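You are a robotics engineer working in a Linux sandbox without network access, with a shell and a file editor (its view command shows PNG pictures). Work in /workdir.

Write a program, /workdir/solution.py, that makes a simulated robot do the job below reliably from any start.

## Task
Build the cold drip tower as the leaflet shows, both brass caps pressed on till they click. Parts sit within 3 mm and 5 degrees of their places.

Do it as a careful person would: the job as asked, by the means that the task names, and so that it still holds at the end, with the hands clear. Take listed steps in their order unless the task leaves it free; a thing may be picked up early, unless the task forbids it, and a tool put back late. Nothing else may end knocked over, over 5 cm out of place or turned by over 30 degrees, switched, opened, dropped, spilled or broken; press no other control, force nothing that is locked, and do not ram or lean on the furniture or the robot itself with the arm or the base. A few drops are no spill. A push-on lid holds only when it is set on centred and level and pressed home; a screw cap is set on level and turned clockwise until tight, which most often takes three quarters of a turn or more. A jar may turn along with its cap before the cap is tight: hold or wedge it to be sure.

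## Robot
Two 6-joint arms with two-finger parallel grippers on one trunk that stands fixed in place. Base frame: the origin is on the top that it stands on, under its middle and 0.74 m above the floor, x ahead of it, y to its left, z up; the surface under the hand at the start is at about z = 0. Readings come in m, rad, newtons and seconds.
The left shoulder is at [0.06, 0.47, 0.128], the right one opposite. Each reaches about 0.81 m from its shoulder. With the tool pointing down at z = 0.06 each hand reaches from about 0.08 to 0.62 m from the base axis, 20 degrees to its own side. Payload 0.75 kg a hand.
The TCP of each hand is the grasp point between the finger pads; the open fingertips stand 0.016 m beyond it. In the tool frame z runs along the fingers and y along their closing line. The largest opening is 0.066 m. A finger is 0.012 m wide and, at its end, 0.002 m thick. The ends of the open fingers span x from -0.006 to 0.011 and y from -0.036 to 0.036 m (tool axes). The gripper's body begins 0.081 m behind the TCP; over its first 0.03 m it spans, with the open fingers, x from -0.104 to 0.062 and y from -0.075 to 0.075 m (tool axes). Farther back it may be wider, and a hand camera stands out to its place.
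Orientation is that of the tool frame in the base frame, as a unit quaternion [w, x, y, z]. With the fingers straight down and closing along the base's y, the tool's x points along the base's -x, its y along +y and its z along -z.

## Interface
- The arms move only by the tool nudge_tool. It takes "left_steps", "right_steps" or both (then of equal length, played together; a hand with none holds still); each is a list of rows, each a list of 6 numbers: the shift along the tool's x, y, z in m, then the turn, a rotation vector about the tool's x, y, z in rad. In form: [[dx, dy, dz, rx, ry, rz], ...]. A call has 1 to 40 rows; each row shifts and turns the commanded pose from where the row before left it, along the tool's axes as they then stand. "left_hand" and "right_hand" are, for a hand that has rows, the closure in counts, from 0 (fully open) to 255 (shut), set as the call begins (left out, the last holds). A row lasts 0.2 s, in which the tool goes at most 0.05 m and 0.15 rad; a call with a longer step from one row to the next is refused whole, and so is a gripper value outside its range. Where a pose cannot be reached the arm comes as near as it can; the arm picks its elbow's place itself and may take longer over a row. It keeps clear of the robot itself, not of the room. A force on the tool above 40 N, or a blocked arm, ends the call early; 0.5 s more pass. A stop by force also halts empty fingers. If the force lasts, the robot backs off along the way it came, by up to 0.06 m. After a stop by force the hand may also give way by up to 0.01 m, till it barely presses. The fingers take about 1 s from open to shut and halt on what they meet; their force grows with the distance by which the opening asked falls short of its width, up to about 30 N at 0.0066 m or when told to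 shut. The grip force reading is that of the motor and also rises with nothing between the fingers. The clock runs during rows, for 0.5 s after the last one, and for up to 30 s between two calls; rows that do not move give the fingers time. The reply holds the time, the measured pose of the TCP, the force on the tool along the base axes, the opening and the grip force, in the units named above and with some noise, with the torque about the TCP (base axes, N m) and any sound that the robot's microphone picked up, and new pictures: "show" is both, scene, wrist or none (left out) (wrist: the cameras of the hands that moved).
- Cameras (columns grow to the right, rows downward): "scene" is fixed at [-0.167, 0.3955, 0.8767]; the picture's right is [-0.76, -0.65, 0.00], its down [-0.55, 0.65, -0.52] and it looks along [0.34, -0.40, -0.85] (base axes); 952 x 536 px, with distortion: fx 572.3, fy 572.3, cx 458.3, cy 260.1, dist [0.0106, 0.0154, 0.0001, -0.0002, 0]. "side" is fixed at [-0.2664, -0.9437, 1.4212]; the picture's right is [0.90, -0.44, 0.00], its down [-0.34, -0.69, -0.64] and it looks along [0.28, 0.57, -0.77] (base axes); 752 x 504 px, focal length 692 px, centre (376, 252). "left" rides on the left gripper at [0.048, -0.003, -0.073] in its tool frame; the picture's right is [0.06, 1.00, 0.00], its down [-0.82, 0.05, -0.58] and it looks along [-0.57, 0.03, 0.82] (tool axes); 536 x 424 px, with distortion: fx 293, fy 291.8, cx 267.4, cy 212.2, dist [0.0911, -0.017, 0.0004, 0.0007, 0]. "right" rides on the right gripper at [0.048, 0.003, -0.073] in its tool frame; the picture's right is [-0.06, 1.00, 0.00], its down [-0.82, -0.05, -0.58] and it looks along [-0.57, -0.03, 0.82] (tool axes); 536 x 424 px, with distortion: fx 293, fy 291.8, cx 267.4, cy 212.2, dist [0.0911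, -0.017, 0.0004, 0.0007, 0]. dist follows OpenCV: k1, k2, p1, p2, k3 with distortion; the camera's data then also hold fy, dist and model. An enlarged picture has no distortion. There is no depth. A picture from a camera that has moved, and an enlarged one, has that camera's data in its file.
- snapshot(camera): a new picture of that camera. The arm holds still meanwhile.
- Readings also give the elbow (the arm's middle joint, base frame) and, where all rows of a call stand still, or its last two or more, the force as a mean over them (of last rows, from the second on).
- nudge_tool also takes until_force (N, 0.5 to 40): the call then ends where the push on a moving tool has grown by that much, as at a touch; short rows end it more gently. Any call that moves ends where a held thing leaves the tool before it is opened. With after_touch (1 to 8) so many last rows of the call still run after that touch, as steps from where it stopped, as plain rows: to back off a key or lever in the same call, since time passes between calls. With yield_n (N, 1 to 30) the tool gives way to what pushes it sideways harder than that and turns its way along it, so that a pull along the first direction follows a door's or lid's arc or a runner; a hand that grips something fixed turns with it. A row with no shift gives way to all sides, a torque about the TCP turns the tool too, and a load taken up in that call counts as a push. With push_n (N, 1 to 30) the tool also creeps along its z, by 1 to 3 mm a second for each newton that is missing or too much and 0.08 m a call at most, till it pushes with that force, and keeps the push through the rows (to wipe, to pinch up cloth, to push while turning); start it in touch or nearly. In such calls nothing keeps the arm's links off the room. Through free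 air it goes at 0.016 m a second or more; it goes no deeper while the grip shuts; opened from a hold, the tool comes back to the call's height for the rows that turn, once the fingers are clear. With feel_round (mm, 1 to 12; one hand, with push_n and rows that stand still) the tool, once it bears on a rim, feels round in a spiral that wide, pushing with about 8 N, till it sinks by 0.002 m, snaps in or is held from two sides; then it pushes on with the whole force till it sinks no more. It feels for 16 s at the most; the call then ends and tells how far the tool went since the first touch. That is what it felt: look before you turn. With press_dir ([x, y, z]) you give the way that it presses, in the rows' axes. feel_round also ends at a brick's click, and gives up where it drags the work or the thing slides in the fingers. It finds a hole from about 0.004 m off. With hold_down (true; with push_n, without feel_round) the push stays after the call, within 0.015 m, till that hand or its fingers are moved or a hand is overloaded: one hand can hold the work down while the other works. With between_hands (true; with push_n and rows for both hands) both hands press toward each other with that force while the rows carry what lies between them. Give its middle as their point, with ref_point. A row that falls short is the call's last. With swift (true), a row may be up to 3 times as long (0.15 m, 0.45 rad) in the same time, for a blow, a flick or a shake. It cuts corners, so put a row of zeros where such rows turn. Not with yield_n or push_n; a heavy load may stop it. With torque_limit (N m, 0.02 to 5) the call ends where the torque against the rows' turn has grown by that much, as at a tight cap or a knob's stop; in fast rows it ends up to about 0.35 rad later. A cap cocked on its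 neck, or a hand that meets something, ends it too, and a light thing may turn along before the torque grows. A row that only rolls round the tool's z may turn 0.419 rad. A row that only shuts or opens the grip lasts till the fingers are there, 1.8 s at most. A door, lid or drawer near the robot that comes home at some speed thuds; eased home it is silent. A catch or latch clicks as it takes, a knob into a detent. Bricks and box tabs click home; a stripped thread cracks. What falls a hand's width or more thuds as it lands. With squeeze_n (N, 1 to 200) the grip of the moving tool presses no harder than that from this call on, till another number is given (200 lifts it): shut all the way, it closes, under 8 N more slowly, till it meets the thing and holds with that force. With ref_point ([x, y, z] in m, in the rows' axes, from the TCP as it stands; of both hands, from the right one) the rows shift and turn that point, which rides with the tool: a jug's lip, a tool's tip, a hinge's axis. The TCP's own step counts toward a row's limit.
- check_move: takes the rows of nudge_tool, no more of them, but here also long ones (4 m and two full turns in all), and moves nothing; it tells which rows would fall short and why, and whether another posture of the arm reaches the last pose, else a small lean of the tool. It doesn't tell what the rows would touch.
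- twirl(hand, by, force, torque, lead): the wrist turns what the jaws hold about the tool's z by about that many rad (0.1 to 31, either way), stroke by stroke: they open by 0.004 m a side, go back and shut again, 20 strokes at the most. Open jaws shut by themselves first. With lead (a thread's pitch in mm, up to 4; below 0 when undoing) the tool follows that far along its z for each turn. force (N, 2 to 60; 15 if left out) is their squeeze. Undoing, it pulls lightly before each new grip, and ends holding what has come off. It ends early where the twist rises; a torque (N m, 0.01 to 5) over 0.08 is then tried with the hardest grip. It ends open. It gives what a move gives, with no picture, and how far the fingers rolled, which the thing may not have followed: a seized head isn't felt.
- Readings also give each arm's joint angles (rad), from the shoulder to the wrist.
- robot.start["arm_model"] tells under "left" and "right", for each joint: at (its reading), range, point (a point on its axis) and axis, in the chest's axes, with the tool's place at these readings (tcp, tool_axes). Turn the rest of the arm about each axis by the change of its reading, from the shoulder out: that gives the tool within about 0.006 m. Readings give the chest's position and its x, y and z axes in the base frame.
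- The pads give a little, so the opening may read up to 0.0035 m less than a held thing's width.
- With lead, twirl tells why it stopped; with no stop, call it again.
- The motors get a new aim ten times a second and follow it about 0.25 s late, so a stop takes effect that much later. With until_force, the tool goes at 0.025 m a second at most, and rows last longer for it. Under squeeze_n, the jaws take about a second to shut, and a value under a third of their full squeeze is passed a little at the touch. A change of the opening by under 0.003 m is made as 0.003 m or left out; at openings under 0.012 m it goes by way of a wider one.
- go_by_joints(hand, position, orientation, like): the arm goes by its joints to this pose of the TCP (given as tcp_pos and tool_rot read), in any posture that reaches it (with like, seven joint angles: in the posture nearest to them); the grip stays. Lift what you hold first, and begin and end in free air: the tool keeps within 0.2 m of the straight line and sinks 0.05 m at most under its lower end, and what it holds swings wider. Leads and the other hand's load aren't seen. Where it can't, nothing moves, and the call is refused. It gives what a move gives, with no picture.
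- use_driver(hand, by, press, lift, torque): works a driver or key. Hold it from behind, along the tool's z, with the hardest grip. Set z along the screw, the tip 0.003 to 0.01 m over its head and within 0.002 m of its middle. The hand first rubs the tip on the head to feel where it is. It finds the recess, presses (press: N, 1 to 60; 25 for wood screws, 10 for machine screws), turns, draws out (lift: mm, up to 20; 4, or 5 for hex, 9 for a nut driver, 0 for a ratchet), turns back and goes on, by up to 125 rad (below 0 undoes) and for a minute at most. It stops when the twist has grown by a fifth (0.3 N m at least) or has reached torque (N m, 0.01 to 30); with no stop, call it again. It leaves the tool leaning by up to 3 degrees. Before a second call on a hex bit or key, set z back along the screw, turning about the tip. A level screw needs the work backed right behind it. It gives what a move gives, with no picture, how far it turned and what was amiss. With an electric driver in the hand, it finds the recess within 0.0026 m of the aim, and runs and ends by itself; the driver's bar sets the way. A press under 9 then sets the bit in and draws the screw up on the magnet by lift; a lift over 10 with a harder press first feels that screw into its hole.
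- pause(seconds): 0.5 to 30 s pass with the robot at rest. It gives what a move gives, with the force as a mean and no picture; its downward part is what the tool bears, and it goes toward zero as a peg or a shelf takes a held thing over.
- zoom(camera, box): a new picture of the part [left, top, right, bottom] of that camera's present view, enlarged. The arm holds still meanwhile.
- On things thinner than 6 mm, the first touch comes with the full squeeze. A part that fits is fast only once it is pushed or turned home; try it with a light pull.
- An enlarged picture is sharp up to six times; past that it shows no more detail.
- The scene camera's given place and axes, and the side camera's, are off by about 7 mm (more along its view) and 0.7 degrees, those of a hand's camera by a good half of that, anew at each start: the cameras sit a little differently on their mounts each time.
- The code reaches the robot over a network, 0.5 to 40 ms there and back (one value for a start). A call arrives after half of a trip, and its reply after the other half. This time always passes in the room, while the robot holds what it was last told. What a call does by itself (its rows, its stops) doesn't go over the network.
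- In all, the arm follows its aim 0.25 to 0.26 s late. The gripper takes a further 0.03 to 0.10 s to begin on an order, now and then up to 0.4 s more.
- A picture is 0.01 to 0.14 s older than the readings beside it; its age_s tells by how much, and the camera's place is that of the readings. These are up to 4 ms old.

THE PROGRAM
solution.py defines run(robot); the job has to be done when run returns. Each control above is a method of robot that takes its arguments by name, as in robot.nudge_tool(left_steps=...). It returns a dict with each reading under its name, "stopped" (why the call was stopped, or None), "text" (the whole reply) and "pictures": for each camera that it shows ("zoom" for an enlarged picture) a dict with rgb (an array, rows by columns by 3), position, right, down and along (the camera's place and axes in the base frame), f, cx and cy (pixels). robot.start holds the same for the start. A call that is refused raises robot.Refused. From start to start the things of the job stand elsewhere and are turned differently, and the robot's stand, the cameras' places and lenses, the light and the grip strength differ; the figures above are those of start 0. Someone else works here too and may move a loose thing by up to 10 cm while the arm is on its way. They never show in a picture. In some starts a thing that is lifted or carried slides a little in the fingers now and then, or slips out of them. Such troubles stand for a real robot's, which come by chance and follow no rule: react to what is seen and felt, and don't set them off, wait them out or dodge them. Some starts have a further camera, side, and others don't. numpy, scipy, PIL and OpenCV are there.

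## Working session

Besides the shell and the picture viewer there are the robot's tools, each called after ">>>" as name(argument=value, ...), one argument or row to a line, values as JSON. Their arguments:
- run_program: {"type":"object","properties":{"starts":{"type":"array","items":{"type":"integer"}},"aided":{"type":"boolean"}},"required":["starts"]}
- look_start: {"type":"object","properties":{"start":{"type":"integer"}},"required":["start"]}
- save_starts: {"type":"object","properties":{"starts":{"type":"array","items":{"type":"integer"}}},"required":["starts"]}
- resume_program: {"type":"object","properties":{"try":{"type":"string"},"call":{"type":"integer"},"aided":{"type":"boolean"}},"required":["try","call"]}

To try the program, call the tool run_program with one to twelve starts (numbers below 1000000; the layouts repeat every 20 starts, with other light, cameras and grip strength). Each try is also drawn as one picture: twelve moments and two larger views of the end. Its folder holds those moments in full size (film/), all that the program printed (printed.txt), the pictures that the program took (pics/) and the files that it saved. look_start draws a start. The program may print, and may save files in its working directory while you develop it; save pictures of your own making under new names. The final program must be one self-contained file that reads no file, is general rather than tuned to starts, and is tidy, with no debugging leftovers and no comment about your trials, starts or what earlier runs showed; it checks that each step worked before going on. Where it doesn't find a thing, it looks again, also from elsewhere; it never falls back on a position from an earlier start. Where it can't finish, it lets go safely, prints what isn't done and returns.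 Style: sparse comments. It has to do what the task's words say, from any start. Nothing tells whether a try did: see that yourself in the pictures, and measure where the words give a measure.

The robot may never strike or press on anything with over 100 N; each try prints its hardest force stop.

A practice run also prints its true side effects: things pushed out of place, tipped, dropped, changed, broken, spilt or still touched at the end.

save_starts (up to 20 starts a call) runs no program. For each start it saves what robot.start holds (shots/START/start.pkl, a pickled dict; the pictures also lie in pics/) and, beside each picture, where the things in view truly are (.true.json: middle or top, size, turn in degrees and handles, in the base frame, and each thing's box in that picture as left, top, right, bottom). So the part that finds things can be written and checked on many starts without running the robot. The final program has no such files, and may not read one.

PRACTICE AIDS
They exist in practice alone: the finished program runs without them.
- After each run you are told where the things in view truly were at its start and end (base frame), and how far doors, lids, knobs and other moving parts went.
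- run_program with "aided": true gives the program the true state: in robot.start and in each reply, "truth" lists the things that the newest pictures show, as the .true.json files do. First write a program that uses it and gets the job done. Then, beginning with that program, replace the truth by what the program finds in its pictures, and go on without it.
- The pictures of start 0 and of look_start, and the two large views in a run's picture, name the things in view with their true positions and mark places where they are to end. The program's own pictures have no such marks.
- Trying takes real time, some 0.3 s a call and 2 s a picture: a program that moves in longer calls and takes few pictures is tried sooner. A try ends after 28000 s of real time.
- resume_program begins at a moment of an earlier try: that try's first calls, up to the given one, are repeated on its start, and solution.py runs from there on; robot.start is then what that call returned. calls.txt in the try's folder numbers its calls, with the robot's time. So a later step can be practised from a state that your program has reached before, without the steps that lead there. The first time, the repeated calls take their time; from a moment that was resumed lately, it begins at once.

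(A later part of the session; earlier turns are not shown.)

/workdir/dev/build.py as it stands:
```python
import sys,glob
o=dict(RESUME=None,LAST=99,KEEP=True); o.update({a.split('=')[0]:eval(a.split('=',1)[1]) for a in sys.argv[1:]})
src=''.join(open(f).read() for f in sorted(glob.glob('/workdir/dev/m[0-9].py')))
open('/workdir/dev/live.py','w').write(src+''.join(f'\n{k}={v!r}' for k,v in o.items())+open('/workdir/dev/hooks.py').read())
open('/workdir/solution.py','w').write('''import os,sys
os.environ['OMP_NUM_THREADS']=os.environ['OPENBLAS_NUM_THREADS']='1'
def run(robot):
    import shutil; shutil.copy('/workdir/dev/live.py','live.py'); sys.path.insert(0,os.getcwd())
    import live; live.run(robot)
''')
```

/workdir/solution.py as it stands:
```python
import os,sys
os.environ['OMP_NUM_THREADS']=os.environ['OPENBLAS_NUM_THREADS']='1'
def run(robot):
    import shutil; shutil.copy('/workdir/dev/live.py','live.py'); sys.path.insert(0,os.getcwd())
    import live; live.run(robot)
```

```bash
cd /workdir/runs/012_start27; cut -c1-190 log.txt | head -130; grep -n "end\|mark" /workdir/shots/7/pics/000_scene.true.json | head
```

```text
FILL 0 carafe call 35
 take left carafe at [327.3 152.8 9.8] lean 0 tilt 0.25
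  look 1 c37 t66  l:carafe0.34
  look 2 c40 t69  l:carafe0.32
  look 3 c42 t71  l:board0.10 l:carafe0.29
  gripped width 55.1 force 32.7 inhand [15.9 0.0 44.3] ax [-14.6 -0.0 -55.4]
  look 4 c47 t77  inhand [14.8 -0.0 44.5] ax [-14.7 0.1 -55.4] l:carafe0.27
  look 5 c51 t84  inhand [14.6 0.1 44.3] ax [-14.3 0.1 -55.5] off [-1.4 -0.6 44.4] [-0.3 -0.0] l:carafe0.31 r:carafe0.30
   steer [0.0 0.0 18.0] -> [0.1 -0.6 16.7] F [0.7 -2.1 1.3]
  look 6 c54 t86  inhand [14.7 0.0 44.2] ax [-14.4 0.1 -55.5] off [-0.1 -0.7 16.6] [0.3 -0.1] l:carafe0.36 r:carafe0.42
   steer [0.0 0.0 8.5] -> [-0.2 -0.2 6.9] F [0.3 -2.4 1.8]
  look 7 c57 t88  inhand [14.8 0.0 44.3] ax [-14.5 0.1 -55.4] off [-0.0 -0.4 6.8] [0.4 -0.2] l:carafe0.36 r:carafe0.34
   steer [0.0 0.0 8.5] -> [-0.6 0.2 4.1] F [1.8 -4.7 -1.0]
  look 8 c60 t90  inhand [14.8 -0.0 44.3] ax [-14.5 0.2 -55.4] off [-1.0 0.5 4.0] [0.2 -0.1] l:carafe0.35 r:carafe0.42
   steer [0.0 0.0 8.5] -> [-0.7 0.5 8.4] F [-1.1 -0.4 -3.4]
  look 9 c63 t92  inhand [14.7 -0.1 44.2] ax [-14.4 0.2 -55.5] off [-0.4 0.4 8.8] [0.1 0.0] l:carafe0.35 r:carafe0.42
   steer [0.0 0.0 4.8] -> [0.4 -0.7 3.9] F [0.7 -0.5 1.0]
   steer [0.0 0.0 -0.1] -> [0.2 -0.7 1.4] F [-0.2 1.7 11.4]
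   steer [0.0 0.0 -0.5] -> [0.5 -0.8 1.4] F [-0.7 0.2 11.0]
   steer [-0.3 0.3 -0.8] -> [0.6 -0.7 1.3] F [0.2 -0.4 12.7]
   steer [0.1 -0.6 -1.0] -> [0.9 -0.7 1.5] F [-2.1 3.5 1.8]
   steer [0.5 0.6 -1.2] -> [0.9 -0.5 1.4] F [0.3 -0.5 8.9]
   steer [-0.9 -0.2 -1.5] -> [0.9 -0.5 1.3] F [0.5 -0.2 12.9]
   steer [0.8 -0.5 -1.8] -> [0.9 -0.7 1.4] F [-4.1 8.6 1.2]
   steer [-0.3 1.1 -2.0] -> [0.8 -0.7 1.2] F [0.3 -0.7 11.6]
   steer [-0.5 -1.1 -2.3] -> [1.0 -0.7 1.2] F [0.4 -0.4 11.5]
   steer [1.2 0.4 -2.5] -> [1.0 -0.7 1.5] F [-4.4 6.4 3.1]
   steer [-1.2 0.5 -2.5] -> [0.2 -0.3 1.5] F [3.3 -7.0 1.3]
   steer [0.6 -1.3 -2.5] -> [1.1 -0.3 1.5] F [-3.5 9.2 1.8]
   steer [0.4 1.4 -2.5] -> [1.1 -0.3 1.5] F [0.3 -1.3 12.3]
   steer [-1.3 -0.8 -2.5] -> [1.2 -0.2 1.4] F [2.0 -1.2 11.5]
   steer [1.6 -0.3 -2.5] -> [1.2 -0.4 1.8] F [-3.7 7.6 1.5]
   steer [-1.0 1.4 -2.5] -> [0.6 0.2 1.5] F [2.2 -6.4 0.3]
  look 10 c82 t109  inhand [14.7 -0.1 44.3] ax [-14.6 0.2 -55.4] off [0.5 0.2 1.1] [-0.2 0.2] l:carafe0.36 r:carafe0.34
  look 11 c86 t114  l:carafe0.48 r:carafe0.27
 INSPECT carafe ('[0.7 0.0 0.7]', np.float64(0.4)) cpu 39
FILL 1 white lid call 87
 take left white lid at [235.9 177.4 8.7] lean 0 tilt 0.25
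  look 12 c89 t121  l:board0.14 l:whitel0.76 l:carafe0.23
  look 13 c92 t125  l:board0.09 l:whitel0.80 l:carafe0.22
  look 14 c94 t127  l:board0.08 l:whitel0.79 l:glass0.17 l:carafe0.13
  gripped width 44.4 force 32.7 inhand [7.0 0.0 20.8] ax [-14.2 -0.0 -55.5]
  look 15 c98 t132  inhand [5.7 0.1 21.3] ax [-13.6 -0.2 -55.7] l:whitel0.70 l:carafe0.25
  look 16 c102 t139  inhand [5.7 0.1 21.5] ax [-13.7 -0.1 -55.6] off [0.0 -0.1 45.2] [0.3 0.2] l:whitel0.72 r:whitel0.65
   steer [0.0 0.0 18.0] -> [0.1 -1.0 17.3] F [1.0 -0.5 1.5]
  look 17 c105 t142  inhand [5.7 0.1 21.5] ax [-13.8 -0.0 -55.6] off [0.3 -1.0 17.6] [0.3 0.1] l:whitel0.73 r:whitel0.56
   steer [0.0 0.0 8.5] -> [-0.8 -0.3 8.3] F [0.5 -0.7 2.1]
  look 18 c108 t144  inhand [5.7 0.1 21.5] ax [-13.9 -0.1 -55.6] off [-0.8 -0.4 8.1] [0.3 0.0] l:whitel0.70 r:whitel0.49
   steer [0.0 0.0 8.5] -> [0.5 0.2 6.4] F [2.8 -5.1 -1.1]
  look 19 c111 t146  inhand [5.7 0.1 21.5] ax [-13.8 -0.2 -55.6] off [0.5 0.4 6.5] [-0.1 -0.2] l:whitel0.73 r:whitel0.56
   steer [0.0 0.0 8.5] -> [0.5 -0.3 10.6] F [-1.2 0.8 -2.8]
  look 20 c114 t148  inhand [5.7 0.1 21.5] ax [-13.9 -0.1 -55.6] off [0.4 -0.3 10.5] [0.1 -0.0] l:whitel0.72 r:whitel0.52
   steer [0.0 0.0 8.5] -> [-0.4 -1.7 10.0] F [2.4 -6.0 0.6]
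  look 21 c117 t149  inhand [5.8 0.1 21.5] ax [-14.0 -0.1 -55.6] off [-0.3 -1.7 10.1] [0.2 0.3] l:whitel0.72 r:whitel0.56
   steer [0.0 0.0 6.1] -> [0.1 0.2 6.6] F [2.2 -6.8 0.4]
   steer [0.0 0.0 2.6] -> [-0.3 0.8 2.6] F [0.8 -1.7 3.2]
   steer [0.0 0.0 -0.5] -> [1.0 -1.2 1.1] F [-2.4 6.6 1.2]
   steer [0.0 0.0 -0.5] -> [1.5 -1.3 0.9] F [0.4 -1.6 11.3]
   steer [-0.3 0.3 -0.8] -> [1.4 -0.5 0.8] F [3.1 -6.2 -0.2]
   steer [0.1 -0.6 -1.0] -> [0.6 -0.9 0.9] F [-0.8 7.3 -0.6]
   steer [0.5 0.6 -1.2] -> [1.1 -1.1 1.2] F [-1.9 -2.0 9.7]
   steer [-0.9 -0.2 -1.5] -> [0.3 -0.8 0.8] F [4.2 -6.8 1.3]
   steer [0.8 -0.5 -1.8] -> [-0.1 -0.5 1.1] F [-3.3 5.7 1.5]
   steer [-0.3 1.1 -2.0] -> [1.2 -0.3 1.0] F [-0.3 -1.4 11.7]
   steer [-0.5 -1.1 -2.3] -> [1.1 -0.5 0.9] F [1.1 1.1 8.5]
   steer [1.2 0.4 -2.5] -> [1.1 -0.7 0.9] F [-3.7 5.7 1.7]
   steer [-1.2 0.5 -2.5] -> [0.3 -0.3 1.1] F [3.3 -7.7 2.3]
   steer [0.6 -1.3 -2.5] -> [0.9 -1.5 0.9] F [-2.4 6.7 2.2]
   steer [0.4 1.4 -2.5] -> [0.9 -1.3 0.8] F [3.1 -6.5 12.6]
  look 22 c134 t164  inhand [5.7 0.1 21.5] ax [-14.1 -0.1 -55.5] off [1.3 -1.4 0.9] [-0.4 0.1] l:whitel0.73 r:whitel0.56
  look 23 c138 t168  l:whitel0.70 r:whitel0.64
 INSPECT white lid ('[1.2 -1.3 0.9]', np.float64(0.1)) cpu 50
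FILL 2 dark post call 139
 take left dark post at [371.4 327.4 9.5] lean 0 tilt 0.50
  look 24 c141 t176  l:darkpo0.68 l:darkpo0.67
  look 25 c144 t180  l:darkpo0.80 l:darkpo0.65
  look 26 c146 t182  l:darkpo0.80 l:darkpo0.61
  gripped width 20.3 force 33.8 inhand [41.1 0.0 74.0] ax [-27.6 -0.0 -50.2]
  look 27 c151 t188  inhand [40.5 0.1 73.8] ax [-26.7 -0.1 -50.7] l:darkpo0.80 l:darkpo0.48
  look 28 c155 t196  inhand [40.5 0.2 74.1] ax [-26.8 -0.1 -50.7] off [-0.5 -1.0 50.1] [0.5 0.4] l:darkpo0.52 r:darkpo0.79 r:darkpo0.76 r:carafe0.20
   steer [0.0 0.0 27.0] -> [-0.2 0.9 22.4] F [1.0 -1.5 0.9]
  look 29 c158 t199  inhand [40.4 0.2 74.2] ax [-26.7 -0.1 -50.7] off [0.5 0.6 22.4] [0.2 -0.3] l:base0.11 l:darkpo0.59 r:darkpo0.77 r:darkpo0.67 r:carafe0.20
   steer [0.0 0.0 17.5] -> [0.0 -0.7 16.0] F [3.4 -7.6 1.1]
  look 30 c161 t201  inhand [40.4 0.2 74.2] ax [-26.8 -0.1 -50.7] off [0.2 -0.7 15.8] [0.2 0.0] l:base0.07 l:darkpo0.59 l:glass0.23 r:darkpo0.79 r:darkpo0.69 r:carafe0.20
   steer [0.0 0.0 17.5] -> [-0.2 -0.9 16.1] F [3.4 -6.6 -0.6]
  look 31 c164 t202  inhand [40.4 0.2 74.2] ax [-26.7 -0.1 -50.7] off [-0.2 -0.9 16.1] [0.1 0.1] l:base0.05 l:darkpo0.57 l:glass0.21 r:darkpo0.79 r:darkpo0.71 r:carafe0.21
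   steer [0.0 0.0 17.5] -> [-0.4 -1.0 16.8] F [3.2 -8.1 0.3]
  look 32 c167 t204  inhand [40.4 0.1 74.2] ax [-26.7 -0.0 -50.7] off [-0.4 -1.0 16.8] [0.1 0.1] l:base0.05 l:darkpo0.59 l:glass0.21 r:darkpo0.80 r:darkpo0.67 r:carafe0.20
   steer [0.0 0.0 17.5] -> [0.7 1.5 17.1] F [3.4 -7.3 0.4]
  look 33 c170 t206  inhand [40.4 0.1 74.1] ax [-26.7 -0.1 -50.7] off [0.5 1.4 17.1] [-0.0 -0.0] l:base0.08 l:darkpo0.56 r:darkpo0.82 r:darkpo0.63 r:carafe0.22
   steer [0.0 0.0 13.1] -> [0.3 0.5 12.2] F [1.8 -2.8 1.9]
   steer [0.0 0.0 8.2] -> [0.5 0.3 6.2] F [-0.3 -1.4 1.1]
   steer [0.0 0.0 2.2] -> [0.1 0.4 1.3] F [-0.1 -1.8 7.5]
   steer [0.0 0.0 -0.5] -> [1.6 -0.1 1.6] F [0.3 -1.6 8.9]
   steer [-0.3 0.3 -0.8] -> [1.6 -0.0 1.6] F [3.0 -3.3 11.2]
   steer [0.1 -0.6 -1.0] -> [0.7 0.3 1.6] F [-2.7 6.6 0.0]
   steer [0.5 0.6 -1.2] -> [0.2 0.5 1.2] F [4.4 -8.7 1.2]
   steer [-0.9 -0.2 -1.5] -> [0.3 0.7 1.2] F [-0.3 1.2 8.6]
   steer [0.8 -0.5 -1.8] -> [2.7 -0.8 1.5] F [-6.0 8.7 1.3]
   steer [-0.3 1.1 -2.0] -> [0.4 0.3 1.4] F [4.1 -7.9 -0.4]
   steer [-0.5 -1.1 -2.3] -> [0.6 -0.3 1.3] F [-3.5 7.2 1.6]
   steer [1.2 0.4 -2.5] -> [1.4 -0.6 1.4] F [-4.6 8.4 0.8]
   steer [-1.2 0.5 -2.5] -> [0.5 -0.3 1.4] F [4.5 -7.9 1.1]
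   steer [0.6 -1.3 -2.5] -> [2.2 -1.5 1.5] F [-3.8 8.5 1.3]
   steer [0.4 1.4 -2.5] -> [1.6 -0.7 1.7] F [3.2 -7.8 0.7]
   steer [-1.3 -0.8 -2.5] -> [1.2 -0.5 1.6] F [4.0 -8.3 0.6]
   steer [1.6 -0.3 -2.5] -> [2.8 -0.9 1.7] F [-4.9 8.0 1.6]
   steer [-1.0 1.4 -2.5] -> [0.2 0.7 1.3] F [3.9 -8.6 0.7]
  look 34 c190 t224  inhand [40.5 -0.1 74.1] ax [-27.0 0.1 -50.5] off [0.2 0.4 1.4] [0.2 0.1] l:darkpo0.57 l:glass0.20 r:darkpo0.78 r:darkpo0.75
  look 35 c194 t229  l:darkpo0.65 r:darkpo0.79 r:darkpo0.76 r:carafe0.24
 INSPECT dark post ('[-0.1 0.5 0.9]', np.float64(0.1)) cpu 60
FILL 3 dark post call 195
 take left dark post at [370.8 267.0 9.1] lean 0 tilt 0.25
  look 36 c197 t236  l:darkpo0.63
  look 37 c200 t240  l:darkpo0.64
  look 38 c202 t242  l:darkpo0.66
  gripped width 20.3 force 32.6 inhand [22.4 -0.0 82.0] ax [-14.3 0.0 -55.5]
  look 39 c208 t249  inhand [23.2 0.3 80.0] ax [-13.8 -0.2 -55.6] l:darkpo0.46
  look 40 c212 t255  inhand [23.1 0.3 80.4] ax [-13.9 -0.2 -55.6] off [3.2 1.0 54.2] [-0.2 0.2] l:darkpo0.58 r:darkpo0.59 r:darkpo0.81
   steer [0.0 0.0 27.0] -> [0.6 -0.5 27.9] F [0.6 -1.4 1.8]
  look 41 c215 t258  inhand [23.1 0.3 80.5] ax [-13.9 -0.2 -55.6] off [0.3 -0.7 27.5] [-0.0 0.0] l:darkpo0.57 r:darkpo0.52 r:darkpo0.80
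   steer [0.0 0.0 17.5] -> [0.4 1.5 17.5] F [-0.5 -1.1 1.6]
  look 42 c218 t260  inhand [23.1 0.3 80.7] ax [-14.0 -0.2 -55.6] off [0.7 1.5 17.3] [-0.0 -0.1] l:darkpo0.59 r:darkpo0.51 r:darkpo0.80
   steer [0.0 0.0 17.5] -> [-0.4 0.6 16.2] F [-0.1 0.6 1.6]
  look 43 c221 t262  inhand [23.1 0.3 80.8] ax [-14.0 -0.2 -55.6] off [-0.3 0.6 16.3] [0.1 -0.1] l:darkpo0.57 r:darkpo0.57 r:darkpo0.79
   steer [0.0 0.0 17.5] -> [1.0 -0.8 16.6] F [0.5 0.1 -2.4]
  look 44 c224 t263  inhand [23.1 0.3 80.8] ax [-14.0 -0.2 -55.6] off [1.0 -0.8 16.6] [-0.2 0.1] l:darkpo0.58 r:darkpo0.60 r:darkpo0.80
   steer [0.0 0.0 17.5] -> [1.1 -0.3 19.1] F [-1.4 1.4 -2.5]
  look 45 c227 t265  inhand [23.2 0.2 80.8] ax [-14.0 -0.1 -55.6] off [1.0 -0.3 19.1] [-0.2 0.1] l:darkpo0.58 r:darkpo0.56 r:darkpo0.81
   steer [0.0 0.0 15.1] -> [0.2 0.1 15.5] F [1.3 -1.4 2.1]
```

```bash
cd /workdir; ls; ls dev; wc -l dev/m*.py dev/hooks.py dev/build.py; cat dev/m1*.py
```

```text
dev
pics
runs
shots
solution.py
start0
v
_all.py
build.py
colours.pkl
data.py
dbg.py
e1.py
e2.py
e3.py
e4.py
e5.py
e5b.py
e6.py
hooks.py
kin.py
lib.py
live.py
m1.py
m2.py
m3.py
m4.py
m5.py
m6.py
plot.py
t1.py
t10.py
t11.py
t12.py
t13.py
t14.py
t15.py
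t16.py
t17.py
t18.py
t19.py
t2.py
t20.py
t21.py
t22.py
t23.py
t24.py
t25.py
t26.py
t27.py
t28.py
t29.py
t3.py
t30.py
t31.py
t32.py
t33.py
t34.py
t35.py
t36.py
t4.py
t5.py
t6.py
t7.py
t8.py
t9.py
vis0.py
  143 dev/m1.py
  520 dev/m2.py
  157 dev/m3.py
  176 dev/m4.py
  178 dev/m5.py
  252 dev/m6.py
   64 dev/hooks.py
   10 dev/build.py
 1500 total
"""Builds the cold drip tower with two arms, guided by the hand cameras."""
import functools
import itertools

import cv2
import numpy as np
from scipy.sparse.csgraph import dijkstra
from scipy.spatial.transform import Rotation

MM = 1e-3
UP = np.array([0.0, 0.0, 1.0])
norm = np.linalg.norm


# Poses

def rot(v):
    return Rotation.from_rotvec(v).as_matrix()


def rotvec(R):
    return Rotation.from_matrix(R).as_rotvec()


def about(axis, angle):
    """Rotations about a coordinate axis, for an array of angles."""
    i, j = (axis + 1) % 3, (axis + 2) % 3
    R = np.zeros(np.shape(angle) + (3, 3))
    R[..., axis, axis] = 1
    R[..., i, i] = R[..., j, j] = np.cos(angle)
    R[..., j, i] = np.sin(angle)
    R[..., i, j] = -np.sin(angle)
    return R


def pose(p=(0, 0, 0), R=np.eye(3)):
    T = np.zeros(max(np.shape(p)[:-1], np.shape(R)[:-2], key=len) + (4, 4))
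    T[..., :3, :3], T[..., :3, 3], T[..., 3, 3] = R, p, 1
    return T


def inv(T):
    R = np.swapaxes(T[..., :3, :3], -1, -2)
    return pose(-(R @ T[..., :3, 3:])[..., 0], R)


def apply(T, X):
    if np.ndim(X) == 1:
        return T[..., :3, :3] @ X + T[..., :3, 3]
    return X @ np.swapaxes(T[..., :3, :3], -1, -2) + T[..., None, :3, 3]


def twist(v):
    v = np.asarray(v, float)
    return pose(v[..., :3], rot(v[..., 3:]))


def untwist(T):
    return np.concatenate([T[..., :3, 3], rotvec(T[..., :3, :3])], -1)


def adjoint(T):
    (x, y, z), R, A = T[:3, 3], T[:3, :3], np.zeros((6, 6))
    A[:3, :3] = A[3:, 3:] = R
    A[:3, 3:] = np.array([[0, -z, y], [z, 0, -x], [-y, x, 0]]) @ R
    return A


def shifted(T, d):
    return pose(T[..., :3, 3] + d, T[..., :3, :3])


def grid(*axes):
    return np.stack(np.meshgrid(*axes, indexing='ij'), -1).reshape(-1, len(axes))


def pointing(p, heading, tilt):
    """Tool pose with the fingers down, leaning towards the heading by tilt."""
    return pose(p, about(2, heading) @ about(1, np.pi - np.asarray(tilt)))


# Arm kinematics; side is -1 for the left arm and 1 for the right

SIDE = {'left': -1, 'right': 1}
UPPER, FORE, HAND = np.array([0.0596, 0, 0.3]), 0.3, 0.1997
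AXES = (2, 1, 1, 2, 1, 2)


def shoulder(side):
    return np.array([0.06, -0.47 * side, 0.128])


def flange(side):
    return pose([0, 0, HAND], rot([0, -0.0008, 0.0008 * side]))


def links(side, q):
    """Frames of the six joints and of the tool."""
    offsets = (shoulder(side), (0, 0, 0), UPPER, (0, 0, FORE), (0, 0, 0), (0, 0, 0))
    T, frames = np.eye(4), []
    for j, (axis, offset) in enumerate(zip(AXES, offsets)):
        T = T @ pose(offset, about(axis, q[..., j] * (side if axis == 2 else 1)))
        frames.append(T)
    return frames + [T @ flange(side)]


def forward(side, q):
    return links(side, q)[-1]


def inverse(side, T):
    """Joint angles for tool poses; NaN where they are out of reach."""
    T = T @ inv(flange(side))
    w = T[..., :3, 3] - shoulder(side)
    heading, a = np.arctan2(w[..., 1], w[..., 0]), norm(UPPER)
    c = ((w * w).sum(-1) - a * a - FORE ** 2) / (2 * a * FORE)
    bend, crook = np.arccos(np.where(abs(c) <= 1, c, np.nan)), np.arctan2(UPPER[0], UPPER[2])
    lift = np.arctan2(norm(w[..., :2], axis=-1), w[..., 2]) - np.arctan2(FORE * np.sin(bend), a + FORE * c) - crook
    M = np.swapaxes(about(2, heading) @ about(1, lift + bend + crook), -1, -2) @ T[..., :3, :3]
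    return np.stack([side * heading, lift, bend + crook, side * np.arctan2(M[..., 1, 2], M[..., 0, 2]),
                     np.arccos(np.clip(M[..., 2, 2], -1, 1)), side * np.arctan2(M[..., 2, 1], -M[..., 2, 0])], -1)


def jacobian(side, q):
    """Shift and turn of the tool, in base axes, for each joint."""
    frames = links(side, q)
    axes = np.array([F[:3, a] * (side if a == 2 else 1) for F, a in zip(frames, AXES)])
    levers = frames[-1][:3, 3] - np.array([F[:3, 3] for F in frames[:6]])
    return np.vstack([np.cross(axes, levers).T, axes.T])


def gap(A, B):
    """Shift and turn from pose A to pose B, in base axes."""
    return np.r_[B[:3, 3] - A[:3, 3], rotvec(B[:3, :3] @ A[:3, :3].T)]


def read_joints(hand, reply):
    """Joint angles that best agree with the rounded readings."""
    q = np.delete(np.array(reply[hand + '_joint angles']), 2)
    T = pose(reply[hand + '_tcp_pos'], Rotation.from_quat(np.roll(reply[hand + '_tool_rot'], -1)).as_matrix())
    w = np.repeat([12.0, 1.0], 3)
    J = jacobian(SIDE[hand], q) * w[:, None]
    return q + np.linalg.solve(J.T @ J + np.eye(6), J.T @ (gap(forward(SIDE[hand], q), T) * w))
```

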